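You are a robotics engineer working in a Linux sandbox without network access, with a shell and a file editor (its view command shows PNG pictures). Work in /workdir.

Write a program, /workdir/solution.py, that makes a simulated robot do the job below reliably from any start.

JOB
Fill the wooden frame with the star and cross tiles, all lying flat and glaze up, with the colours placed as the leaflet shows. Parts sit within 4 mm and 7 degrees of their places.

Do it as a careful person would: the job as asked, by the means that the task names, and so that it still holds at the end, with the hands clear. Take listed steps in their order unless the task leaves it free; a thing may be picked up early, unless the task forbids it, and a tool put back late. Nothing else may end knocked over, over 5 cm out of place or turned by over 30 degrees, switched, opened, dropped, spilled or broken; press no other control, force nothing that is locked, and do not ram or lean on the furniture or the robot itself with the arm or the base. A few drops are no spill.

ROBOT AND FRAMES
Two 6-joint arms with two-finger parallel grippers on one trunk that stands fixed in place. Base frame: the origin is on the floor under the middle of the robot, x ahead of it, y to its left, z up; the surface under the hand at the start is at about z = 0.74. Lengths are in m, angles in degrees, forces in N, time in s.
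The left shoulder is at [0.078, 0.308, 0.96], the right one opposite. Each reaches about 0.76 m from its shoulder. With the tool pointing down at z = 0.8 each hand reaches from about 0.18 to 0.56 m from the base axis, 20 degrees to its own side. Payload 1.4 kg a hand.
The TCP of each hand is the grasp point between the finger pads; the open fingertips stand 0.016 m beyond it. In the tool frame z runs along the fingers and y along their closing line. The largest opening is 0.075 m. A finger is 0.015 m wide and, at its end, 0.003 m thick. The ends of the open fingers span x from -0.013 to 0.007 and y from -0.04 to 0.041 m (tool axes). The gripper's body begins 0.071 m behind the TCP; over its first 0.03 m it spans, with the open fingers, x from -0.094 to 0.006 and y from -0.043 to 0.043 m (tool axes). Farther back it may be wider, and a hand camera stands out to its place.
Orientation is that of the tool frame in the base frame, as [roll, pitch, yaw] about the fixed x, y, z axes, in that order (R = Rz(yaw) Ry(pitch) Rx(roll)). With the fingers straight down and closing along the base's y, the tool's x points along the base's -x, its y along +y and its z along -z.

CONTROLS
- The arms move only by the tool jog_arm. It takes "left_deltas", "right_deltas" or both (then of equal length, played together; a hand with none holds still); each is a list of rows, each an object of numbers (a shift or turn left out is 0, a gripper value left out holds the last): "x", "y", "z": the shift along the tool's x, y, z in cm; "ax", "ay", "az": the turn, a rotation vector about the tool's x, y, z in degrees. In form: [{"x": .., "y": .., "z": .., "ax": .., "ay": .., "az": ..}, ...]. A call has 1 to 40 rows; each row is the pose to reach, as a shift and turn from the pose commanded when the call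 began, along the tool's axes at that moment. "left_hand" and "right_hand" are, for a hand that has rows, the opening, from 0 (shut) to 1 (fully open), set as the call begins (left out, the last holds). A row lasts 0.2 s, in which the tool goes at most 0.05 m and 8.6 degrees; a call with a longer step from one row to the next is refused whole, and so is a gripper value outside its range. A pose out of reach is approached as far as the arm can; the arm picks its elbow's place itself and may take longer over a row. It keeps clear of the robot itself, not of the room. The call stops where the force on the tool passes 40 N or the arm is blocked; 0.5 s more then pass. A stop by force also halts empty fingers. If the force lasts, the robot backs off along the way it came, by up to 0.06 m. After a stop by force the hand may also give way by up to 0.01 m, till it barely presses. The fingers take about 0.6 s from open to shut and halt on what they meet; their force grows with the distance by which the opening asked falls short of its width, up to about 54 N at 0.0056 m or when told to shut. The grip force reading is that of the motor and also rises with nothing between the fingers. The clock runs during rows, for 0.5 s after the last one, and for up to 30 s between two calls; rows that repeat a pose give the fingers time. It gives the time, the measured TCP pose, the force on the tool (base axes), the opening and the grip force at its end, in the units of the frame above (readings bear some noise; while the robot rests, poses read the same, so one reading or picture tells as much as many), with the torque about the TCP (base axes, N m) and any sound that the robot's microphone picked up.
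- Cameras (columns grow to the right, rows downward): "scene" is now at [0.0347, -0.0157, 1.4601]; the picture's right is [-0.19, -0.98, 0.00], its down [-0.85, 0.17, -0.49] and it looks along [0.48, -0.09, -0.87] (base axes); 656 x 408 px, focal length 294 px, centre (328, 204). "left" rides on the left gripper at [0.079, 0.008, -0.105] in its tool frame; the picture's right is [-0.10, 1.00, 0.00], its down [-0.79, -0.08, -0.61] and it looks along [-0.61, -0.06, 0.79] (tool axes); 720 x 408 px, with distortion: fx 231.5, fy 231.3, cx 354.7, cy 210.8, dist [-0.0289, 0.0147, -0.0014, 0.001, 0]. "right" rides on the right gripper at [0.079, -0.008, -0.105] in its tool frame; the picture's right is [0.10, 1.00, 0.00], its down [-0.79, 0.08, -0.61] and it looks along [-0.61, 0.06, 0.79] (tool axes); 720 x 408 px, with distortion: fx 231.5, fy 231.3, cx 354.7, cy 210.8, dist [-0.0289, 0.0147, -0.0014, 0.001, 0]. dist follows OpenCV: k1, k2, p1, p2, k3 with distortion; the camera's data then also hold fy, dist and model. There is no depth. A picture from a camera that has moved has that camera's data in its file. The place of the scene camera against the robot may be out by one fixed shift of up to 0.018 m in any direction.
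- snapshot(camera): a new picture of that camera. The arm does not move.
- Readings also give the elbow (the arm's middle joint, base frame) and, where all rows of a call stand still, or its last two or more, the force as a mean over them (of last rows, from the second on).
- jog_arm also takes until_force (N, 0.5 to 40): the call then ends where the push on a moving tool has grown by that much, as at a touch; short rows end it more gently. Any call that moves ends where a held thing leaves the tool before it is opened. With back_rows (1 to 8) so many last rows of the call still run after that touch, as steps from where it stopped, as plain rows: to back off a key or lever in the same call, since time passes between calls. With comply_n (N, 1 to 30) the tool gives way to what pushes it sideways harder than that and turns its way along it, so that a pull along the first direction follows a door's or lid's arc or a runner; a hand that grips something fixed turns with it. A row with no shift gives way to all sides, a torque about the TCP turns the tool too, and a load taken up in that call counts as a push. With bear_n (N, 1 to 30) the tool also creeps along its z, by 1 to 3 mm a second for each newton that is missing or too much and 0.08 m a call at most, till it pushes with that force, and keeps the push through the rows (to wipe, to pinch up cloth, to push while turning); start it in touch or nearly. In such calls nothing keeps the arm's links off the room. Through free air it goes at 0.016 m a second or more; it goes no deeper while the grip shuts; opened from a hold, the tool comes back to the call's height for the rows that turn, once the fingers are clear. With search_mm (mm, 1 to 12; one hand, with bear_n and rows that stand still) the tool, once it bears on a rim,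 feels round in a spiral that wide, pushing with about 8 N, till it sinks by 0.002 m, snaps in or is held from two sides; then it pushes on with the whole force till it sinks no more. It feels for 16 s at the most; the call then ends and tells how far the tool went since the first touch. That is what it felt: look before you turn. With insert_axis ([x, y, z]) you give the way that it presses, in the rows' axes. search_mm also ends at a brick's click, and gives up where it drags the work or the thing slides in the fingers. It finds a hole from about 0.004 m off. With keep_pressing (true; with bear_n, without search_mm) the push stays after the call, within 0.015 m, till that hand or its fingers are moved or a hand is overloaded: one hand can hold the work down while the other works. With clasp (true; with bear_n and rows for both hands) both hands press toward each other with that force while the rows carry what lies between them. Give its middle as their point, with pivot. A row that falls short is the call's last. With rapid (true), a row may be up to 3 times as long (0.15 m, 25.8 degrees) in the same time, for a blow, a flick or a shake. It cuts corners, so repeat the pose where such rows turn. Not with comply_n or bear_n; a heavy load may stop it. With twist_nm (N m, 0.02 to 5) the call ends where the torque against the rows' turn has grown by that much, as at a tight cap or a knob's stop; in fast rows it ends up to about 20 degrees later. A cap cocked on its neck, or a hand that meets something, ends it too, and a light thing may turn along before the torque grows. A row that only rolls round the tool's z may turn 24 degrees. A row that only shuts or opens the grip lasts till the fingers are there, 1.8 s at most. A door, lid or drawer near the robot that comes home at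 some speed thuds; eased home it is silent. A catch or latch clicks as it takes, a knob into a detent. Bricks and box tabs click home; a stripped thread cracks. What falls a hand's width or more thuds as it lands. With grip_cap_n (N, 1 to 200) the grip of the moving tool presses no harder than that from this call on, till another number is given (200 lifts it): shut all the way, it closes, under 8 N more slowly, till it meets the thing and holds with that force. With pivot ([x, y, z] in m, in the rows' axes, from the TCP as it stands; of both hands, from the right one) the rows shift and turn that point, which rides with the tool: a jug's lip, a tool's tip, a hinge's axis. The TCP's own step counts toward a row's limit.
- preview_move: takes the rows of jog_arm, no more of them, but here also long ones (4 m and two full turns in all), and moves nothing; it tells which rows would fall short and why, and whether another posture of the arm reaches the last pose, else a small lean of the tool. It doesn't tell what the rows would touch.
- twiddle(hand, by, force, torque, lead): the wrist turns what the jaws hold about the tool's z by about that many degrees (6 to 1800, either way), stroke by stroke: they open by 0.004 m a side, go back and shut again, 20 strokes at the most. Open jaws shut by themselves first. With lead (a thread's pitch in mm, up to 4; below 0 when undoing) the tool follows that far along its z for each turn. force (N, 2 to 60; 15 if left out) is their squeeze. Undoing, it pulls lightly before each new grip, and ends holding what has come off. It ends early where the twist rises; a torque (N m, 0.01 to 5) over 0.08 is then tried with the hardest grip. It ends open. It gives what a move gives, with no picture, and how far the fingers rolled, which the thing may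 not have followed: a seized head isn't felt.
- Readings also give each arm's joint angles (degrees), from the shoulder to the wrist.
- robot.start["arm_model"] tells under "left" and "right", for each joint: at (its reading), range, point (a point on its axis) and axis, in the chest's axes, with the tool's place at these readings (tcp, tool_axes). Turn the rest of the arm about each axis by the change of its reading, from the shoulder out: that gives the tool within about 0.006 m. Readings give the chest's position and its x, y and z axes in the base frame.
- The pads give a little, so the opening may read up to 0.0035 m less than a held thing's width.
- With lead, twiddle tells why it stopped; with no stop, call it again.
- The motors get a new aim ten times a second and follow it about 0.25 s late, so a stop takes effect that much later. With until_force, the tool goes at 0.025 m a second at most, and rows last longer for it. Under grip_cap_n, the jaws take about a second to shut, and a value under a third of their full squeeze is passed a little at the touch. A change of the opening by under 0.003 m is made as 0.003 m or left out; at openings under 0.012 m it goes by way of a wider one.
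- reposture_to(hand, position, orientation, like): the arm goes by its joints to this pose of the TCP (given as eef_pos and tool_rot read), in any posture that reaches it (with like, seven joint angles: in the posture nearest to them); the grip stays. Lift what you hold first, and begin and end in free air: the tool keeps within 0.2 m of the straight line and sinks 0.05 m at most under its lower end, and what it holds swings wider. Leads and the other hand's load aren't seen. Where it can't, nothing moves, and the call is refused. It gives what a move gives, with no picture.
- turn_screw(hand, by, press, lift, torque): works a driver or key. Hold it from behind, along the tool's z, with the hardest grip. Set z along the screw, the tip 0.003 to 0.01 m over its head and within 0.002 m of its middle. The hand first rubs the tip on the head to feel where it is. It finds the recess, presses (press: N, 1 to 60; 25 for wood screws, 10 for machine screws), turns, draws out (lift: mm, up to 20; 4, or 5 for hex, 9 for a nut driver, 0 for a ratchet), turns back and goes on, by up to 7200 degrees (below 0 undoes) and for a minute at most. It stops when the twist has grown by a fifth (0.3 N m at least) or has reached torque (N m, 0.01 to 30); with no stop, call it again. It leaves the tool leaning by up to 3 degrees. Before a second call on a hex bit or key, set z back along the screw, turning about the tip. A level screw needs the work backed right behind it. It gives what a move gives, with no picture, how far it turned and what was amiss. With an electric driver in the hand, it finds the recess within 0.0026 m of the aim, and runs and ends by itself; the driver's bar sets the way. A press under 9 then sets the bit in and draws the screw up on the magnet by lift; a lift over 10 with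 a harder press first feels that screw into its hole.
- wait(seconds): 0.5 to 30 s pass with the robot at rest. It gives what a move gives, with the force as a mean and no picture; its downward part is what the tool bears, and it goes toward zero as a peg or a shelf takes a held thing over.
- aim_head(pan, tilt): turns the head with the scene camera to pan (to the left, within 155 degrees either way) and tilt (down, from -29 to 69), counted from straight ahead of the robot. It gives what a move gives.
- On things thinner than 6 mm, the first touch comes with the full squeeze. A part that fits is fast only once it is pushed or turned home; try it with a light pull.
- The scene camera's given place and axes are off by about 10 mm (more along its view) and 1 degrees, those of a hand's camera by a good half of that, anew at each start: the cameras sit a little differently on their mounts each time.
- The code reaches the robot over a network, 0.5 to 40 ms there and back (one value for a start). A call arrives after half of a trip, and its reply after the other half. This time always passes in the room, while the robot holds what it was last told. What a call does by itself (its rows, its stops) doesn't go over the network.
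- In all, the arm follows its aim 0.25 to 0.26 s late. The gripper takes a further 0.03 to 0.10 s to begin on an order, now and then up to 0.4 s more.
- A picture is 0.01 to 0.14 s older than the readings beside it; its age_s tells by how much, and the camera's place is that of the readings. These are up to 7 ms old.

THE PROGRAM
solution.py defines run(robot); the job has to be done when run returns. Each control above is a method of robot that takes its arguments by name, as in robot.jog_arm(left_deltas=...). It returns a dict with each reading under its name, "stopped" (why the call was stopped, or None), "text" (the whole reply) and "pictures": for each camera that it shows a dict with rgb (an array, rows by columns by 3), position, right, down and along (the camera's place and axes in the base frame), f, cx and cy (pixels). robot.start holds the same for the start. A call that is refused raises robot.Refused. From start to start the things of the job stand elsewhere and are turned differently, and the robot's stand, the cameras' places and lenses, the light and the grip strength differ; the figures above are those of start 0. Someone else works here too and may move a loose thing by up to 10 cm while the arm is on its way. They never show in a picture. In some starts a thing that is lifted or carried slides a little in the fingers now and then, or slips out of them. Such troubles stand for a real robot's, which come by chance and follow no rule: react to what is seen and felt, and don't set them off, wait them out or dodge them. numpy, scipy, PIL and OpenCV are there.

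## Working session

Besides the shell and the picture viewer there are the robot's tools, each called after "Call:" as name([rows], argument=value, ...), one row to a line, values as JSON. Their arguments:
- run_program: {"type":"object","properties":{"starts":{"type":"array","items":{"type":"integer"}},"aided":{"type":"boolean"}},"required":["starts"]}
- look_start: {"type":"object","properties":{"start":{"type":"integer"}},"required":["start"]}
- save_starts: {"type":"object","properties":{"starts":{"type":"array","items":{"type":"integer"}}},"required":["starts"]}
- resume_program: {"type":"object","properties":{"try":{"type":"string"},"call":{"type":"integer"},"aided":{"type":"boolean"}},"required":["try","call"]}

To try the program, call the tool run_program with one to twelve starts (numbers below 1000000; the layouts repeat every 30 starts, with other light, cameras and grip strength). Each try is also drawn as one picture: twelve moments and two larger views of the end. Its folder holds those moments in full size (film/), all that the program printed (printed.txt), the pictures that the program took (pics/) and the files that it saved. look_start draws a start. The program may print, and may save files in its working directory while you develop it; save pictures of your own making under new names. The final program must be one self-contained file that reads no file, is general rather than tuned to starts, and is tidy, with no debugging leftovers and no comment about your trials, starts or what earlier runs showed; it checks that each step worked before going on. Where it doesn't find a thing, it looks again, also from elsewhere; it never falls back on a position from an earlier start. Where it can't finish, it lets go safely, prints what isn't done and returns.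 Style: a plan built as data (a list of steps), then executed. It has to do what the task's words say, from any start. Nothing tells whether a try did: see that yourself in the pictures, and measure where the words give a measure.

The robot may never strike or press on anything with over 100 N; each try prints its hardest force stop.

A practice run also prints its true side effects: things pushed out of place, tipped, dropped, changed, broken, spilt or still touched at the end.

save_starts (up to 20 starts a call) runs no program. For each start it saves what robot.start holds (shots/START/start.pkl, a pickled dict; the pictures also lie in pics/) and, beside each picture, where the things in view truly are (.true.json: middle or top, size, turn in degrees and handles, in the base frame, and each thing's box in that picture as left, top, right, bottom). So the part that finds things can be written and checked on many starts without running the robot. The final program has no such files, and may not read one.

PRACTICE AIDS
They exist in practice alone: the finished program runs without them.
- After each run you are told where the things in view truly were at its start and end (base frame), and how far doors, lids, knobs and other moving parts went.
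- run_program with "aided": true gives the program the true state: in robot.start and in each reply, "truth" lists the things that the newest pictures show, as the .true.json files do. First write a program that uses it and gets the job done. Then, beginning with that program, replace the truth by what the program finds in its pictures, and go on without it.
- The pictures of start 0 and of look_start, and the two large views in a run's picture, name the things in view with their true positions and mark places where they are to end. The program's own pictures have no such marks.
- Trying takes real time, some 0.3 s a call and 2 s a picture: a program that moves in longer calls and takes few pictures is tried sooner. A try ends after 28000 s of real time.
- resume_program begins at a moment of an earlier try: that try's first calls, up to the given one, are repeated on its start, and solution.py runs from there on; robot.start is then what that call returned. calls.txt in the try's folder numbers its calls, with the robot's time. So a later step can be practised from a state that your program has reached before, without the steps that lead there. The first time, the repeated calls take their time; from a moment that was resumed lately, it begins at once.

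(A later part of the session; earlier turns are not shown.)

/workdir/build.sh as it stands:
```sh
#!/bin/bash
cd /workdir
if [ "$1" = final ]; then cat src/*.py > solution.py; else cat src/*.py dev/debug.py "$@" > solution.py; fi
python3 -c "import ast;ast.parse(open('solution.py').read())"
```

```bash
cd /workdir; cat src/e_job.py
```

```text
# ---------------------------------------------------------------- the job

TRAVEL = FRAME_TOP + 35 * MM        # height of the fingertips on the way
DETOUR = 5.0                        # cost of setting a tile down and taking it anew
GOOD, POOR = 0.55, 0.38             # scores of fits
PLAY = 0.7 * MM                      # by which a laid tile may shift from one picture to the next
ATTEMPTS = 7


class Trouble(Exception):
    """A step did not go as it should."""


def outward(arm):
    return 1 if arm.side == "left" else -1


def sideways(off, kind):
    """The farthest that a corner of a tile's foot is from where it belongs, seen from above."""
    foot = OUTLINE[kind] - [0, 0, THICK - 3 * MM]
    return norm((apply(off, foot) - foot)[:, :2], axis=1).max()


def slot_pose(x, y, yaw):
    return planar(x * S, y * S, yaw * DEG)


def lacking(wanted, tiles):
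    return Counter(entry[:2] for entry in wanted) - Counter((tile.kind, tile.colour) for tile in tiles)


class Job:
    def __init__(self, robot):
        self.robot = robot
        self.arms = tuple(Arm(robot, side) for side in SHOULDER)
        self.busy = None            # the arm that is out over the table
        self.frame = np.eye(4)
        self.home = None            # where the frame lay at first
        self.placed = None          # where it was put for the work
        self.tiles = []             # loose tiles
        self.hints = []             # places where a tile was last seen
        self.laid = []              # tiles in the frame, in its axes
        self.shape = EMPTY_FRAME
        self.held = None            # the tile in the hand, with its pose in the tool's axes
        self.hold = None            # that pose as it was taken, or after its last slide
        self.width = 0.0            # its width between the pads
        self.origin = None          # where it was taken from
        self.setbacks = 0           # in the present step
        self.chance = np.random.default_rng(0)

    # ---- moving about

    def park(self, arm):
        rest = hand_pose(0.25, 0.46 * outward(arm), 0.93, 25 * DEG * outward(arm), 0)
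        arm.go(lifted(arm.tool, max(0, 0.87 - arm.tool[2, 3])), rest, rest=0)
        if self.busy is arm:
            self.busy = None

    def travel(self, arm, goal, opening=None):
        if self.busy is not arm:
            self.finish()
            arm.synchronise()
        self.busy = arm
        ways = [lifted(pose, max(0, TRAVEL - apply(pose, FINGERTIP)[2])) for pose in (arm.tool, goal)]
        if not arm.go(*(ways if apart(arm.tool, goal) > 0.03 else []), goal, opening=opening):
            raise Trouble("the arm was stopped on its way")

    def hover(self, arm, x, y):
        """Takes the open hand to where its camera looks down on a place."""
        swing = np.arctan2(y - SHOULDER[arm.side][1], x - SHOULDER[arm.side][0])
        poses = [planar(x, y, yaw, 0.885) @ hand_pose(-back, 0, 0, 0, tilt * DEG) for yaw in (swing / 3, swing)
                 for back, tilt in ((-0.02, -10), (0.02, 5), (0.06, 15), (0.11, 25), (0.16, 30))]
        costs = [arm.strain(pose) + 0.3 * (k % 5) + 0.4 * (k // 5) + self.whim() for k, pose in enumerate(poses)]
        if min(costs) == np.inf:
            raise Trouble("the place cannot be looked at")
        self.travel(arm, poses[np.argmin(costs)], FULL_OPENING)

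    def steer(self, arm, locate, stages):
        """Lowers the fingertips onto the pose that locate finds anew in each picture.

        Each stage is a height above that pose, and how near to come to it sideways and in height.
        """
        for _ in range(12):
            goal = locate(arm.look())
            miss = apply(arm.tool, FINGERTIP) - apply(goal, FINGERTIP)
            while norm(miss[:2]) < stages[0][1] and abs(miss[2] - stages[0][0]) < stages[0][2]:
                if not (stages := stages[1:]):
                    return
            arm.nudge(lifted(goal, stages[0][0]), FINGERTIP, 0.6 * stages[0][2])
        raise Trouble("the fingers did not get down to their place")

    def nearer_arm(self, y):
        return min(self.arms, key=lambda arm: abs(SHOULDER[arm.side][1] - y))

    def whim(self):
        """After setbacks, other ways get their chance."""
        return self.chance.uniform(0, 1.5 * self.setbacks)

    # ---- the frame

    def survey(self):
        """Looks over the table with the scene camera; corrects the frame's pose where that is far off."""
        self.finish()
        grid = ground_grid((0.48, 0), (0.34, 0.45), 2.5 * MM, FRAME_TOP + RIM)
        for pan, tilt in ((0, 62), (15, 55), (-15, 55), (0, 68)):
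            self.robot.aim_head(pan=pan, tilt=tilt)
            view = View(self.robot.snapshot(camera="scene")["pictures"]["scene"])
            poses = [inv(view.pose) @ level(pose, FRAME_TOP) for pose in search(view, EMPTY_FRAME.top, grid, all_yaws("frame", 3 * DEG), 8)]
            fits = [fit(view, EMPTY_FRAME.edges(pose), pose, loose(10, 10, 12, 1, 4), (5, 3, 2, 2)) for pose in poses]
            if fits and merit(found := max(fits, key=merit)) > POOR:
                break
        else:
            raise Trouble("the frame is not in sight")
        seen = view.pose @ found.pose
        swing = wrap(heading(seen) - heading(self.frame), np.pi)
        seen = planar(*seen[:2, 3], heading(self.frame) + swing, FRAME_TOP)
        if apart(seen, self.frame) > 20 * MM or abs(swing) > 5 * DEG:
            self.frame = seen
        return Cloth(view, seen)

    def see_frame(self, arm, view, doubt=30 * MM):
        """Finds the frame, and the tiles in it, in a picture of the hand's camera.

        Where it is within doubt of its known place, the difference is put down to the arm's readings.
        """
        def fitted(pose, own, tries):
            there = inv(view.pose) @ pose
            edges = self.shape.edges(there)
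            return best_fit(view, edges, there, arm.freedom(pose, own), tries, 0.62, play_of(edges, self.laid, PLAY))

        found = fitted(self.frame, loose(4, 4, 0, 0, 2), 3)
        for z in (RIM, 0):
            if merit(found) < GOOD:
                edges = self.shape.top[abs(self.shape.top[:, 2] - z) < MM]
                grid = ground_grid(self.frame[:2, 3], 0.16, 2.5 * MM, FRAME_TOP + z)
                poses = search(view, edges, grid, heading(self.frame) + np.arange(-45, 46, 3) * DEG, 5)
                found = max([found] + [fitted(level(pose, FRAME_TOP), loose(6, 6, 0, 0, 3), 3) for pose in poses], key=merit)
        if merit(found) < POOR:
            raise Trouble("the frame is not where it was")
        if merit(found) > GOOD:
            for tile, amounts in zip(self.laid, found.amounts[:-12].reshape(-1, 3)):
                tile.slide(*PLAY * amounts)
            self.update_shape()
        seen = level(arm.accept(view, found), FRAME_TOP)
        agreement = shift(*(self.frame - seen)[:2, 3] * (apart(seen, self.frame) < doubt))
        arm.base, view.pose, self.frame = agreement @ arm.base, agreement @ view.pose, agreement @ seen
        return self.frame

    def update_shape(self):
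        self.shape = Shape(frame_prisms(self.laid))

    def unlaid(self):
        return [entry for entry in LEAFLET if all(apart(slot_pose(*entry[2:]), tile.slot) > MM for tile in self.laid)]

    def pull_frame(self):
        """Pinches a wall of the frame and slides it to where both arms reach every slot."""
        goal = work_place(self.survey())
        grips = [(drawback + arm.strain(self.frame @ pose) + arm.strain(goal @ pose) + self.whim(), arm, pose)
                 for pose, drawback in wall_grips(self.shape) for arm in self.arms]
        cost, arm, pose = min(grips, key=lambda grip: grip[0], default=(np.inf, None, None))
        if awkwardness(self.frame) > awkwardness(goal) + 3 and cost < np.inf:
            self.drag(arm, pose, goal)
        self.placed = self.frame

    def drag(self, arm, pose, goal):
        expected = self.frame
        self.travel(arm, lifted(self.frame @ pose, 60 * MM), 40 * MM)
        if apart(expected, self.see_frame(arm, arm.look())) > MM:
            raise Trouble("the frame has been moved")
        path = drag_path(self.frame, goal)
        arm.go(lifted(self.frame @ pose, 22 * MM), pace=SLOW)
        self.steer(arm, lambda view: self.see_frame(arm, view) @ pose, [(19 * MM, 4 * MM, 8 * MM), (0, 4 * MM, 1.7 * MM)])
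        arm.grip(0)
        for stop in path + path[-1:] * 2:
            if abs(arm.opening - (OUTER[0] - INNER[0])) > 5 * MM:
                raise Trouble("the frame is not in the hand")
            if apart(self.see_frame(arm, arm.look(), 0), stop) > 8 * MM:
                arm.haul(lifted(stop, -MM) @ pose)
                self.frame = level(arm.tool @ inv(pose), FRAME_TOP)
        arm.relax()
        self.let_go(arm)
        self.see_frame(arm, arm.look(), 0)

    # ---- finding tiles

    def identify(self, arm, view, kind, pose, tilt):
        """Fits a kind of tile to the picture near a pose; gives its colour and the fit, or None."""
        known = [tile.colour for tile in self.tiles if tile.kind == kind and apart(tile.pose, pose) < 20 * MM]
        there, fitted, found = inv(view.pose) @ pose, None, None
        for _ in range(2):
            colour = glaze(view, kind, found.pose if found else there)
            colour = known[0] if known and colour in (None, "unclear") else colour
            if colour in (None, fitted):
                break
            freedom = arm.freedom(pose, loose(5, 5, 4, tilt, 5))
            fitted, found = colour, best_fit(view, tile_shape(kind, colour).edges(there), there, freedom, 0)
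        return (colour, found) if colour and found.seen > 0.65 and merit(found) > (POOR if known else 0.48) else None

    def spot(self, arm, view, middle, reach, heights=(TRAY + THICK,), tilt=0):
        """Brings the list of loose tiles up to date with what a picture shows about a place."""
        finds = []
        for z in heights:
            grid = ground_grid(middle, reach, 1.5 * MM, z)
            for kind in GRIPS:
                for pose in search(view, tile_shape(kind, "white" if kind == "star" else "teal").top, grid, all_yaws(kind), 12):
                    if result := self.identify(arm, view, kind, pose, tilt):
                        colour, found = result
                        whole = kind != "half" and colour != "unclear" and found.seen > 0.9
                        finds.append((merit(found) + 0.1 * whole, kind, colour, found))
        finds.sort(key=lambda find: -find[0])
        if finds and merit(finds[0][3]) > GOOD:
            arm.accept(view, finds[0][3])
        fresh = []
        for _, kind, colour, found in finds:
            pose = view.pose @ found.pose
            if all(apart(pose, other.pose) > 27 * MM for other in fresh):
                fresh.append(Tile(kind, colour, pose if tilt and lean(pose) > 5 * DEG else level(pose, pose[2, 3])))
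        fresh = [tile for tile in fresh if self.is_loose(tile)]

        def outdated(old):
            in_sight = view.shows(view.pixels(apply(old.pose, OUTLINE[old.kind]))[None]).all()
            near = abs(old.pose[:2, 3] - middle).max() < reach - 10 * MM and norm(old.pose[:3, 3] - view.pose[:3, 3]) < 0.25
            return in_sight and near or any(apart(old.pose, tile.pose) < 30 * MM for tile in fresh)

        self.tiles = fresh + [old for old in self.tiles if not outdated(old)]

    def is_loose(self, tile):
        """Whether a tile that is seen is neither a laid one nor made up of the frame's own edges."""
        if self.on_frame(tile.pose):
            elsewhere = [other for other in self.tiles if not self.on_frame(other.pose)]
            if (tile.kind, tile.colour) not in lacking(self.unlaid(), elsewhere):
                return False
        foot = apply(inv(self.frame) @ tile.pose, around(raised(inset(OUTLINE[tile.kind][:, :2], 3 * MM), -THICK), 3 * MM)[:, :3])
        return np.mean(self.shape.heights(foot)[:, 0] > foot[:, 2] + 7 * MM) < 0.15

    def on_frame(self, pose):
        place = inv(self.frame) @ pose
        return (abs(place[:2, 3]) < np.array(OUTER) + 20 * MM).all()

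    def look_about(self, x, y):
        arm = self.nearer_arm(y)
        self.hover(arm, x, y)
        view, heights = arm.look(), (TRAY + THICK,)
        if apart(shift(x, y), self.frame) < 0.17:
            self.see_frame(arm, view)
            heights += (FRAME_TOP + 3 * MM, FRAME_TOP + THICK)
        self.spot(arm, view, (x, y), 0.2, heights, 8 * (len(heights) > 1))

    def find_tiles(self, wanted):
        """Looks from one place after another, the likeliest first, until all the wanted tiles are known."""
        x0, y0 = self.home[:2, 3]
        trays = [(np.clip(x0, 0.46, 0.56) + dx, y0 + side * dy) for dx, dy in ((-0.04, 0.3), (0.05, 0.27), (-0.07, 0.38)) for side in (1, -1)]
        elsewhere = [(x, y) for y in (0.48, 0.3, 0.1, -0.1, -0.3, -0.48) for x in (0.3, 0.43, 0.56)[::1 if y in (0.48, 0.1, -0.3) else -1]]
        places, self.hints = self.hints + trays + [tuple(self.frame[:2, 3])] + elsewhere, []
        for x, y in places:
            if not lacking(wanted, self.tiles):
                return
            with suppress(Trouble):
                self.look_about(x, y)

    def see_tile(self, arm, view, tile):
        flat = lean(tile.pose) < 5 * DEG
        there = inv(view.pose) @ tile.pose
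        freedom = arm.freedom(tile.pose, loose(3, 3, 1.5, 0 if flat else 4, 4))
        found = best_fit(view, tile_shape(tile.kind, tile.colour).edges(there), there, freedom, 6, 0.68)
        if merit(found) < POOR:
            self.tiles.remove(tile)
            self.hints.append(tuple(tile.pose[:2, 3]))
            raise Trouble("the tile is not where it was")
        pose = arm.accept(view, found)
        tile.pose = level(pose, pose[2, 3]) if flat else pose
        return tile.pose

    def pickups(self, tile):
        others = [other.prism(1) for other in self.tiles if other is not tile]
        return pickups(self.arms, tile, Shape(frame_prisms(self.laid, self.frame) + others))

    # ---- choosing the way of a tile

    def direct_route(self, tiles, slot):
        routes = [(np.inf, None, None, None)]
        for tile in tiles:
            for grasp in self.pickups(tile):
                cost, turned = insertion(grasp, tile.kind, self.frame, slot)
                routes.append((grasp.cost + cost + self.whim(), tile, grasp, turned))
        return min(routes, key=lambda route: route[0])

    def bare_places(self):
        """Poses in which a tile can lie on bare cloth, with room for the fingers."""
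        cloth = self.survey()
        places = ground_grid((0.42, 0), (0.16, 0.48), 0.04, TABLE + THICK).reshape(-1, 3)
        places = places[cloth.room(cloth.bare, apply(inv(self.frame), places)) > 65 * MM]
        return [planar(x, y, yaw, z) for x, y, z in places for yaw in np.arange(0, 6.2, 30 * DEG)]

    def detour(self, tiles, slot):
        """The best way to set a tile down on bare cloth, so that a good grip takes it from there into its slot."""
< truncated lines 299-327 >
... for option in self.pickups(now):
                    if option.pose is grasp.pose and option.cost < grasp.cost + 2:
                        return now, option
        self.hints.append(tuple(tile.pose[:2, 3]))
        raise Trouble("things have changed about the tile")

    def pick(self, tile, grasp):
        arm = grasp.arm
        tile, grasp = self.approach(tile, grasp)
        arm.go(lifted(tile.pose @ grasp.pose, GRIP_DEPTH + 8 * MM), pace=SLOW, opening=grasp.opening)
        stages = [(GRIP_DEPTH + 5 * MM, max((grasp.opening - grasp.width) / 6, 1.2 * MM), 6 * MM), (0, 1.8 * MM, 1.3 * MM)]
        self.steer(arm, lambda view: self.see_tile(arm, view, tile) @ grasp.pose, stages)
        arm.grip(0)
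        self.tiles.remove(tile)
        self.held, self.width, self.origin = Tile(tile.kind, tile.colour, None), grasp.width, tile.pose
        self.hold = self.held.pose = inv(arm.tool) @ tile.pose
        self.see_held(arm, loose(1.5, 1.5, 0.25, 0.7, 4))
        self.hold = self.held.pose
        arm.go(lifted(arm.tool, 28 * MM), pace=2 * SLOW, rest=0)

    def holding(self, arm):
        return self.held is not None and abs(arm.opening - self.width) < 9 * MM

    def see_held(self, arm, freedom=loose(0.4, 0.4, 0.1, 0.8, 1)):
        """Finds the tile in the fingers, also where it has slid; gives the picture with the tile masked."""
        view, tile = arm.look(), self.held
        if not self.holding(arm):
            raise Trouble("the tile is not in the hand")
        there = inv(arm.camera) @ self.hold
        edges = tile_shape(tile.kind, tile.colour).edges(there)
        sliding = carried(inv(self.hold), np.diag([2.5 * MM, 0.5 * MM, 1.5 * MM, 1 * DEG, 6 * DEG, 2 * DEG]))
        found, slid = best_fit(view, edges, there, freedom, 2, 0.6), best_fit(view, edges, there, sliding, 8, 0.6)
        if slid.score > found.score + 0.12:
            found, self.hold = slid, arm.camera @ slid.pose
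        if found.score < 0.25:
            raise Trouble("the tile does not sit well in the hand")
        tile.pose = arm.camera @ found.pose
        if (colour := glaze(view, tile.kind, found.pose)) not in (tile.colour, "unclear", None) and found.score > POOR:
            tile.colour = colour
            raise Trouble("the tile has another colour")
        view.cover(apply(found.pose, np.vstack([OUTLINE[tile.kind], OUTLINE[tile.kind] - [0, 0, THICK]])), 2)
        return view

    def let_go(self, arm):
        arm.grip(min(arm.opening + 7 * MM, FULL_OPENING))
        self.held = None
        self.withdraw(arm)

    def withdraw(self, arm):
        arm.go(lifted(arm.tool, 16 * MM), pace=SLOW, rest=0)
        arm.go(lifted(arm.tool, 35 * MM), opening=FULL_OPENING)

    def set_down(self, arm, rest):
        self.travel(arm, lifted(rest, 25 * MM) @ inv(self.held.pose))
        with suppress(Trouble):
            self.see_held(arm)
        arm.go(lifted(rest, -2 * MM) @ inv(self.held.pose), pace=SLOW, learn=False)
        if self.holding(arm):
            self.tiles.append(Tile(self.held.kind, self.held.colour, rest))
        self.hints.append(tuple(rest[:2, 3]))
        self.let_go(arm)

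    def place_held(self, arm, place):
        """Looks how high the held tile is above a place in the frame, and how far beside it."""
        self.see_frame(arm, self.see_held(arm))
        off = inv(self.frame @ place) @ arm.tool @ self.held.pose
        return off[2, 3], sideways(off, self.held.kind)

    def carry(self, arm, place, height):
        """The tool pose that has the held tile at a height above a place in the frame."""
        return self.frame @ lifted(place, height) @ inv(self.held.pose)

    def ease(self, arm, place, height, slack=MM, learn=True):
        foot = apply(self.held.pose, np.array([0, 0, 3 * MM - THICK]))
        arm.nudge(self.carry(arm, place, height), foot, slack, learn=learn)

    def lowest(self, arm, slot):
        """The height of the held tile in its slot at which the fingers are just clear of its neighbours."""
        return max(0, -headroom(self.shape, slot @ inv(self.held.pose), arm.opening + 4 * MM, 3 * MM)) + 1.3 * MM

    def correct_range(self, arm, rise):
        """Shifts the held tile along the line of sight, where pictures are least sure, so that it gets higher by rise."""
        pose = arm.tool @ self.held.pose
        sight = (pose - arm.tool @ arm.camera)[:3, 3]
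        self.hold = self.held.pose = inv(arm.tool) @ shift(*sight * np.clip(rise, -4 * MM, 4 * MM) / sight[2]) @ pose

    def enter(self, arm, slot):
        """Lines the held tile up over the gap that its neighbours leave, and lowers it into that."""
        for _ in range(3):
            if arm.strain(self.carry(arm, slot, 0)) == np.inf:
                raise Trouble("the slot is out of reach")
            self.travel(arm, self.carry(arm, slot, THICK + 25 * MM))
            if self.place_held(arm, slot)[1] < 30 * MM:
                break
        place, stalls, poked = shift(*leeway(self.shape, self.held.kind, slot)) @ slot, 0, None
        arm.go(self.carry(arm, place, THICK + 7 * MM), pace=SLOW)
        for attempt in range(24):
            height, miss = self.place_held(arm, place)
            lowest = self.lowest(arm, slot)
            if height < max(THICK - 5 * MM, min(lowest + 1.5 * MM, THICK - 2.5 * MM)):
                return
            if stalled := poked is not None and poked - height < 0.8 * MM:
                self.correct_range(arm, THICK - height)
                stalls += 1
            dither = 0.7 * MM * min(max(stalls - 1, 0), 3) * turn("z", 2.4 * stalls)[:3, 0]
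            place = shift(*leeway(self.shape, self.held.kind, slot) + dither) @ slot
            if not stalled and (poked or height < THICK + 9 * MM and miss < (1.5 + 0.05 * attempt) * MM):
                self.ease(arm, place, min(max(lowest, 7 * MM), height - 9 * MM), learn=False)
                poked = height
            else:
                self.ease(arm, place, THICK + 3.5 * MM, 1.5 * MM)
                poked = None
        raise Trouble("the tile does not go into its slot")

    def seat(self, arm, slot):
        """Takes the held tile down in its slot and up against the neighbours that lie there, and lets it go."""
        place, push = snug(slot, [slot_pose(*entry[2:]) for entry in self.unlaid()]), np.zeros(3)
        for attempt in range(6):
            now = inv(self.frame) @ arm.tool @ self.held.pose
            lowest, short = self.lowest(arm, slot), (place - now)[:3, 3] * [1, 1, 0]
            intrusion = (slot - now)[:3, 3] @ (place - slot)[:3, 3] / MM
            low = now[2, 3] < max(lowest + 1.5 * MM, 6 * MM)
            if low and sideways(inv(place) @ now, self.held.kind) < (1.5 + 0.25 * attempt) * MM and intrusion <= 0.2 * attempt * MM:
                break
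            self.ease(arm, shift(*push) @ place, max(lowest, 3 * MM), 0.7 * MM, learn=False)
            height, miss = self.place_held(arm, slot)
            stuck = apart(inv(self.frame) @ arm.tool @ self.held.pose, now) < 0.5 * MM
            push = (push + short) * stuck
        else:
            if height > lowest + 5 * MM or miss > 3.5 * MM:
                raise Trouble("the tile does not go down in its slot")
        self.laid.append(replace(self.held, pose=inv(self.frame) @ arm.tool @ self.held.pose, slot=slot))
        self.laid[-1].slide()
        self.update_shape()
        self.let_go(arm)

    def measure(self, arm, view, tile):
        """Finds a laid tile in the picture; gives its pose in the frame's axes, or None where it is not seen."""
        there = inv(view.pose) @ self.frame @ tile.pose
        edges = self.shape.edges(inv(view.pose) @ self.frame)
        edges = edges[edges[:, 10] == FIXED_PARTS + self.laid.index(tile)]
        flat = best_fit(view, edges, inv(view.pose) @ self.frame, carried(tile.pose, loose(1.8, 1.8, 0.2, 0.3, 2)), 10, 0.72)
        if flat.score > GOOD:
            tile.pose = inv(self.frame) @ view.pose @ flat.pose @ tile.pose
            tile.slide()
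            self.update_shape()
        if flat.score > 0.72:
            return tile.pose
        askew = best_fit(view, tile_shape(tile.kind, tile.colour).edges(there), there @ shift(z=5 * MM), loose(3, 3, 4, 9, 5), 20, 0.9)
        if askew.score > max(flat.score + 0.12, 0.5):
            return inv(self.frame) @ view.pose @ askew.pose
        return tile.pose if flat.score > POOR else None

    def press(self, arm, tile, pose):
        """Sets the fingertips on a tile that hangs at a pose, and works it toward its slot."""
        middle = GRIPS[tile.kind][0][0][:3, 3]
        top, home = apply(self.frame @ pose, middle), apply(self.frame @ tile.slot, middle)
        hands = [hand_pose(*top, yaw * DEG, tilt) for yaw in range(-60, 61, 15) for tilt in TILTS[:5]]
        hand = min(hands, key=lambda hand: arm.strain(hand) + lean(hand @ DOWN))
        self.travel(arm, lifted(hand, 30 * MM), 14 * MM)
        hand = inv(self.frame) @ hand
        self.steer(arm, lambda view: self.see_frame(arm, view) @ hand, [(8 * MM, 3 * MM, 3 * MM)])
        way = (home - top) * [1, 1, 0]
        way *= 1 + 6 * MM / max(norm(way), MM)
        down = lifted(self.frame @ hand, FRAME_TOP - top[2] - 3 * MM)
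        strokes = [shift(*apply(turn("z", angle * DEG), way)) @ down for angle in (0, 60, -60, 0)]
        arm.go(down, *strokes, down, pace=CREEP, learn=False)
        self.withdraw(arm)

    def check(self, arm, tile):
        """Makes sure that a tile lies flat in its slot, and presses it home where it hangs."""
        unseen = 0
        for attempt in range(5):
            view = arm.look()
            self.see_frame(arm, view)
            pose = self.measure(arm, view, tile)
            if pose is None:
                if (unseen := unseen + 1) > 2:
                    break
            elif apply(pose, OUTLINE[tile.kind])[:, 2].max() < 6 * MM:
                return
            elif apart(pose, tile.slot) > 12 * MM:
                break
            elif attempt:
                self.press(arm, tile, pose)
                continue
            self.hover(arm, *(self.frame @ tile.slot)[:2, 3] + self.chance.uniform(-0.03, 0.03, 2))
        self.laid.remove(tile)
        self.update_shape()
        self.hints.append(tuple(self.frame[:2, 3]))
        raise Trouble("the tile does not lie flat")

    def recover(self):
        """Gets the hand empty and clear after a setback."""
        arm = self.busy
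        if arm is None:
            return
        arm.relax()
        if not self.holding(arm):
            if self.held:
                self.hints.insert(0, tuple(arm.tool[:2, 3]))
            return self.let_go(arm)
        arm.go(lifted(arm.tool, 25 * MM), pace=SLOW, rest=0)
        rests = self.bare_places() if self.on_frame(self.origin) else [level(self.origin, self.origin[2, 3])]
        self.set_down(arm, min(rests, key=lambda rest: arm.strain(rest @ inv(self.held.pose))))

    # ---- the steps of the plan

    def get_ready(self):
        for arm in self.arms:
            self.park(arm)
        self.survey()
        self.home = self.frame
        for arm in self.arms:
            self.hover(arm, self.home[0, 3] - 0.03, self.home[1, 3] + 0.1 * outward(arm))
            if not arm.calibrate():
                raise Trouble("the fingers are not seen well")
            if apart(self.see_frame(arm, arm.look(), 45 * MM), self.home) > MM:
                raise Trouble("the frame has been moved")

    def take_stock(self):
        self.find_tiles(LEAFLET)

    def lay(self, kind, colour, *place):
        slot = slot_pose(*place)
        if (kind, colour, *place) not in self.unlaid():
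            return
        if self.setbacks > 2 or apart(self.placed, self.frame) > 50 * MM:
            self.pull_frame()
        for detours in range(3):
            self.find_tiles(self.unlaid() if self.setbacks else [(kind, colour)])
            tiles = [tile for tile in self.tiles if (tile.kind, tile.colour) == (kind, colour)]
            if not tiles:
                raise Trouble("no such tile is found")
            tiles = [tile for tile in tiles if self.on_frame(tile.pose) and any(self.pickups(tile))] or tiles
            cost, tile, grasp, turned = self.direct_route(tiles, slot)
            if cost > DETOUR + 4 + 1.5 * self.setbacks + 3 * detours and (detour := self.detour(tiles, slot))[0] < cost:
                self.pick(*detour[1:3])
                self.set_down(self.busy, detour[3])
            elif cost < np.inf:
                break
        else:
            raise Trouble("the tile cannot be taken to its slot")
        self.pick(tile, grasp)
        self.enter(self.busy, turned)
        self.seat(self.busy, turned)
        self.check(self.busy, self.laid[-1])

    def inspect(self):
        """Looks at all the tiles in the frame once more; those that are amiss are pressed home or laid anew."""
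        for entry in LEAFLET:
            self.lay(*entry)
        doubtful = self.laid
        for arm in self.arms:
            self.hover(arm, *apply(self.frame, np.array([0, outward(arm) * S, 0]))[:2])
            self.see_frame(arm, view := arm.look())
            doubtful = [tile for tile in doubtful if self.measure(arm, view, tile) is not tile.pose]
        for tile in doubtful:
            self.hover(self.busy, *(self.frame @ tile.slot)[:2, 3])
            self.check(self.busy, tile)

    def finish(self):
        if self.busy:
            self.park(self.busy)

    def persist(self, step, arguments):
        """Tries a step again and again; tells whether it worked."""
        for self.setbacks in range(ATTEMPTS):
            try:
                if self.setbacks:
                    self.recover()
                step(self, *arguments)
                return True
            except (Trouble, self.robot.Refused) as trouble:
                print(f"Setback in {step.__name__}{arguments}: {trouble}")
        return False


# Kind, colour, lattice point and heading of each tile, in the leaflet's order; x points away from the robot, y to the left.
LEAFLET = [("half", "teal", 2, 1, 180), ("half", "teal", 2, -1, 180), ("half", "teal", 0, 3, -90),
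           ("star", "yellow", 1, 2, 0), ("star", "white", 1, 0, 0), ("star", "blue", 1, -2, 0),
           ("half", "teal", 0, -3, 90), ("cross", "teal", 0, 1, 0), ("cross", "teal", 0, -1, 0),
           ("star", "blue", -1, 2, 0), ("star", "white", -1, 0, 0), ("star", "yellow", -1, -2, 0),
           ("half", "teal", -2, 1, 0), ("half", "teal", -2, -1, 0)]

PLAN = [(Job.get_ready, ()), (Job.pull_frame, ()), (Job.take_stock, ()),
        *((Job.lay, tile) for tile in LEAFLET),
        (Job.inspect, ()), (Job.finish, ())]


def run(robot):
    job = Job(robot)
    for step, arguments in PLAN:
        if not job.persist(step, arguments):
            job.persist(Job.recover, ())
            job.persist(Job.finish, ())
            print(f"Not done: stopped at {step.__name__}{arguments}; tiles not laid: {job.unlaid()}")
            return
```

```bash
cd /workdir; sed -n 295,332p src/e_job.py; cat dev/debug.py; cat dev/n.sh; cat dev/x3.py
```

```text
        return [planar(x, y, yaw, z) for x, y, z in places for yaw in np.arange(0, 6.2, 30 * DEG)]

    def detour(self, tiles, slot):
        """The best way to set a tile down on bare cloth, so that a good grip takes it from there into its slot."""
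        rests, kind = self.bare_places(), tiles[0].kind
        firsts = [(tile, grasp) for tile in tiles for grasp in self.pickups(tile)]
        firsts = sorted(firsts, key=lambda first: first[1].cost + self.whim())[:16]
        lasts = [(grasp.cost + insertion(grasp, kind, self.frame, slot)[0], grasp) for grasp in all_grasps(self.arms, kind) if grasp.tilt < 22 * DEG]
        lasts = sorted(lasts, key=lambda last: last[0])[:24]
        routes = [(np.inf, None, None, None)]
        for rest in rests if firsts else ():
            cost, k = min((grasp.cost + grasp.arm.strain(rest @ grasp.pose), k) for k, (_, grasp) in enumerate(firsts))
            if cost < np.inf:
                cost += min(later + grasp.arm.strain(rest @ grasp.pose) for later, grasp in lasts)
                routes.append((cost + DETOUR + 2 * apart(rest, firsts[k][0].pose), *firsts[k], rest))
        return min(routes, key=lambda route: route[0])

    # ---- handling tiles

    def approach(self, tile, grasp):
        """Looks at a tile and its neighbours from above; gives it as seen now, and the grasp as it now fits."""
        arm = grasp.arm
        self.travel(arm, lifted(tile.pose @ grasp.pose, 55 * MM), FULL_OPENING)
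        view, raised_up = arm.look(), self.on_frame(tile.pose)
        if raised_up:
            self.see_frame(arm, view)
        height = tile.pose[2, 3] if raised_up else np.clip(tile.pose[2, 3], TABLE + THICK, TRAY + THICK)
        self.spot(arm, view, tile.pose[:2, 3], 0.14, (height,), 8 * (raised_up or lean(tile.pose) > 5 * DEG))
        for now in self.tiles:
            swing = wrap(heading(now.pose) - heading(tile.pose), SYMMETRY[tile.kind])
            if (now.kind, now.colour) == (tile.kind, tile.colour) and apart(now.pose, tile.pose) < 25 * MM and abs(swing) < 15 * DEG:
                now.pose = now.pose @ turn("z", SYMMETRY[tile.kind] * round(wrap(heading(tile.pose) - heading(now.pose)) / SYMMETRY[tile.kind]))
                for option in self.pickups(now):
                    if option.pose is grasp.pose and option.cost < grasp.cost + 2:
                        return now, option
        self.hints.append(tuple(tile.pose[:2, 3]))
        raise Trouble("things have changed about the tile")



# ======== development hooks (not part of the final program)
import time as _time, pickle as _pickle, functools as _ft, os as _os, traceback as _tb
np.set_printoptions(precision=1,suppress=True,linewidth=220,floatmode='fixed')
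_notes=open('notes.txt','w');_LOG=[];_FITS=[];_N=[0];_last={}
def say(*a): print(*a,file=_notes,flush=True)
def six(m): return np.asarray(m)/np.repeat([MM,DEG],3)
def pl(p): return '(%.0f %.0f %.1f %.1f)'%(p[0,3]*1e3,p[1,3]*1e3,p[2,3]*1e3,heading(p)/DEG)
class _Rec:
    def __init__(s,robot): s.robot=robot;s.start=robot.start;s.Refused=robot.Refused;_LOG.append(('start',{},{k:v for k,v in dict(robot.start).items() if k!='pictures'}))
    def __getattr__(s,name):
        def call(**kw):
            _N[0]+=1
            try: r=getattr(s.robot,name)(**kw)
            except s.Refused as e: say(_N[0],'!!! REFUSED',name,e);_LOG.append(('refused',kw,{}));raise
            d=dict(r)
            if 'pictures' in d: d['pictures']={c:{k:v for k,v in p.items() if k!='rgb'} for c,p in d['pictures'].items()}
            _LOG.append((name,kw,d));_last.update(d)
            if d.get('stopped') or 'out of reach' in d.get('text',''): say(_N[0],'!!!',d.get('stopped'),[l for l in d['text'].split('\n') if 'reach' in l])
            extra=[l for l in d.get('text','').split('\n') if any(w in l for w in('sound','heard','thud','click','slip','left the','microphone'))]
            if extra: say(_N[0],'!!! text',extra)
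            return r
        return call
def _hook(cls,name,after=None,before=None):
    f=getattr(cls,name,None)
    if f is None: return
    @_ft.wraps(f)
    def g(s,*a,**k):
        c=before(s,*a,**k) if before else None
        try: r=f(s,*a,**k)
        except Trouble as e:
            if not getattr(e,'said',0):
                say(_N[0],'TROUBLE in',name,e,'sc %.2f'%_last['bf'].score if 'bf' in _last else '');e.said=1
                if 'bf' in _last: _keep('bad',_last['bf'])
            raise
        if after: after(s,r,c,*a,**k)
        return r
    setattr(cls,name,g)
_fit=fit
def fit(view,edges,*a,**k): r=_fit(view,edges,*a,**k);r.edges=edges;r.view=view;_last['all']=_last.get('all',[])[-60:]+[r];return r
_bf=best_fit
def best_fit(*a,**k): _last['bf']=_bf(*a,**k);_last['bfs']=_last.get('bfs',[])[-5:]+[_last['bf']];return _last['bf']
def _keep(kind,f,**more):
    arm=_last.get('arm');_FITS.append(dict(n=_last.get('shot'),kind=kind,pose=f.pose,score=f.score,edges=f.edges.astype(np.float16),**more,**(dict(side=arm.side,op=arm.opening,cam=arm.camera,tool=arm.tool) if arm else {})))
def _find(pose): return min(_last['all'],key=lambda f:abs(f.pose-pose).max())
def _pic(s,r,c): _last['arm']=s;_last['shot']=_N[0]
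_hook(Arm,'picture',_pic)
def _fol(s,r,c,path,*a,**k):
    if a[0]<FAST and k.get('rest',2):
        e=apply(forward(s.side,s.joints),FINGERTIP)-apply(forward(s.side,path[-1]),FINGERTIP);cs,sn=np.cos(s.joints[0]),np.sin(s.joints[0])
        say(_N[0],'   move',s.side[0],'%.0f'%(a[0]*1e3),'want',(path[-1]-c)/DEG,'err',(s.joints-path[-1])/DEG,'rtz',np.array([cs*e[0]+sn*e[1],cs*e[1]-sn*e[0],e[2]])*1e3,'bias',s.bias/DEG)
VERBOSE=False
_hook(Arm,'follow',_fol,lambda s,*a,**k:s.joints.copy())
_hook(Arm,'calibrate',lambda s,r,c:say(_N[0],'CALIBRATE',s.side,r,six(untwist(inv(s.given)@s.camera)),'sc %.2f'%_last['bf'].score))
def _acc(s,r,c,view,found): _last['fit']=found
_hook(Arm,'accept',_acc)
def _truth(slot,tile):
    T=_last.get('truth') or [];fr=[t for t in T if t['name']=='tile frame']
    name={'half':'half cross tile','cross':'cross tile'}.get(tile.kind,tile.colour+' star tile');ys=[t for t in T if t['name']==name]
    if not fr or not ys: return None
    f=planar(*fr[0]['centre'][:2],wrap((fr[0]['yaw']+90)*DEG,np.pi),FRAME_TOP)@slot@shift(15.9*MM*(tile.kind=='half'))
    y=min(ys,key=lambda t:norm(t['centre']-f[:3,3]));return np.r_[apply(inv(f),np.array(y['centre'])+[0,0,.0085])*1e3,y['tilt']]
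def _true(slot,tile,t):
    r=_truth(slot,tile);return '' if r is None else ' %s%s'%(t,r)
def _sc(): return 'sc %.2f seen %.2f'%(_last['fit'].score,_last['fit'].seen)
def _frame(s,r,c,arm,*a,**k):
    t='';_keep('frame',_last['fit'],laid=[(t.kind,t.colour,t.pose) for t in s.laid])
    if _last.get('slot') is not None and s.held:
        off=inv(s.frame@_last['slot'])@arm.tool@s.held.pose;t='OFF %s miss %.1f'%(six(untwist(off)),sideways(off,s.held.kind)*1e3)+_true(_last['slot'],s.held,'T')
    say(_N[0],' frame',pl(s.frame),'b(%.0f %.0f)'%tuple(arm.base[:2,3]*1e3),_sc(),'dq',arm.error/DEG,t)
_hook(Job,'see_frame',_frame)
def _tile(s,r,c,arm,view,tile,*a,**k):
    t='';_keep('tile',_last['fit'],tile=(tile.kind,tile.colour))
    if _last.get('grasp') is not None: t='OFF %s'%six(untwist(inv(tile.pose)@arm.tool@inv(_last['grasp'].pose)))
    say(_N[0],' tile',pl(tile.pose),_sc(),'dq',arm.error/DEG,t)
_hook(Job,'see_tile',_tile)
def _held(s,r,c,arm,*a,**k):
    f=_find(inv(arm.camera)@s.held.pose);_keep('held',f,tile=(s.held.kind,s.held.colour))
    say(_N[0],' held',six(untwist(_last['grasp'].pose@s.held.pose)),'sc %.2f seen %.2f op %.1f'%(f.score,f.seen,arm.opening*1e3),'SLID' if f is _last['bf'] else '')
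_hook(Job,'see_held',_held)
def _pick(s,tile,grasp,*a,**k):
    _last['grasp']=grasp;_last['slot']=None
    say(_N[0],'PICK',grasp.arm.side,tile.kind,tile.colour,pl(tile.pose),'tilt %.0f w %.0f op %.0f cost %.1f'%(grasp.tilt/DEG,grasp.width*1e3,grasp.opening*1e3,grasp.cost),'q',(grasp.arm.angles(tile.pose@grasp.pose)/DEG).round().astype(int))
_hook(Job,'pick',None,_pick)
def _ins(s,arm,slot,*a,**k): _last['slot']=slot;say(_N[0],'INSERT',pl(slot),'aside',leeway(s.shape,s.held.kind,slot)[:2]*1e3,'q',(arm.angles(s.frame@slot@inv(s.held.pose))/DEG).round().astype(int))
_hook(Job,'enter',None,_ins)
_hook(Job,'seat',None,lambda s,arm,slot:say(_N[0],'SEAT lowest %.1f'%(s.lowest(arm,slot)*1e3),'snug',(inv(slot)@snug(slot,[slot_pose(*e[2:]) for e in s.unlaid()]))[:2,3]*1e3))
def _bfs(s,*a,**k): _last['bfs']=[]
def _mea(s,r,c,arm,view,tile,*a,**k):
    fs=_last['bfs']
    for f,kind in zip(fs,('laid','bad')): _keep(kind,f,tile=(tile.kind,tile.colour),slot=tile.pose)
    say(_N[0],' measure' if r is tile.pose and len(s.laid)==14 else 'MEASURE',tile.kind,pl(tile.slot),'none' if r is None else six(untwist(inv(tile.slot)@r)),_true(tile.slot,tile,'T'),'sc',' '.join('%.2f'%f.score for f in fs))
_hook(Job,'measure',_mea,_bfs)
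_hook(Job,'spot',lambda s,r,c,*a,**k:say(_N[0],' spot',len(s.tiles),' '.join(t.kind[0]+t.colour[0]+pl(t.pose) for t in s.tiles)))
_hook(Job,'press',None,lambda s,*a:say(_N[0],'PRESS'))
_hook(Job,'set_down',None,lambda s,arm,rest,*a,**k:say(_N[0],'SET DOWN',pl(rest)))
_hook(Job,'survey',lambda s,r,c,*a,**k:say(_N[0],'SURVEY',pl(r.frame)))
_hook(Job,'direct_route',lambda s,r,c,*a,**k:say(_N[0],'ROUTE %.1f'%r[0]))
_hook(Job,'detour',lambda s,r,c,*a,**k:say(_N[0],'DETOUR %.1f'%r[0]))
for _n in ('travel','approach','pull_frame','drag','find_tiles','recover','lay','steer','check','get_ready','inspect'): _hook(Job,_n)
_wp=work_place
def work_place(*a): r=_wp(*a);say(_N[0],'WORK PLACE',pl(r));return r
_run=run
def run(robot):
    t=_time.time()
    try: _run(_Rec(robot))
    except Exception: say(_tb.format_exc());raise
    finally:
        say('END real time %.0f'%(_time.time()-t),'clock',_last.get('clock'),'calls',_N[0]);_pickle.dump((_LOG,_FITS),open('log.pkl','wb'))
#!/bin/bash
# n.sh run [from to]: compact notes
f=$(ls -d /workdir/runs/$1*|head -1)/notes.txt
if [ -z "$2" ]; then grep -v '^[0-9]*  ' $f; else awk -v a=$2 -v b=$3 '$1>=a&&$1<=b' $f | sed 's/ dq \[[^]]*\]//; s/  */ /g; s/\[ /[/g' | cut -c1-${4:-170}; fi
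ATTEMPTS=4
```

```bash
cd /workdir; ./build.sh dev/x3.py; python3 -m pyflakes solution.py 2>&1 | head; ls runs | tail -8; nproc; free -g
```

```text
python3.13: No module named pyflakes
019_start1
020_start1
021_start1
022_start23
022_start4
023_start17
023_start24
023_start4
2
               total        used        free      shared  buff/cache   available
Mem:               3           0           3           0           0           3
Swap:              0           0           0
```

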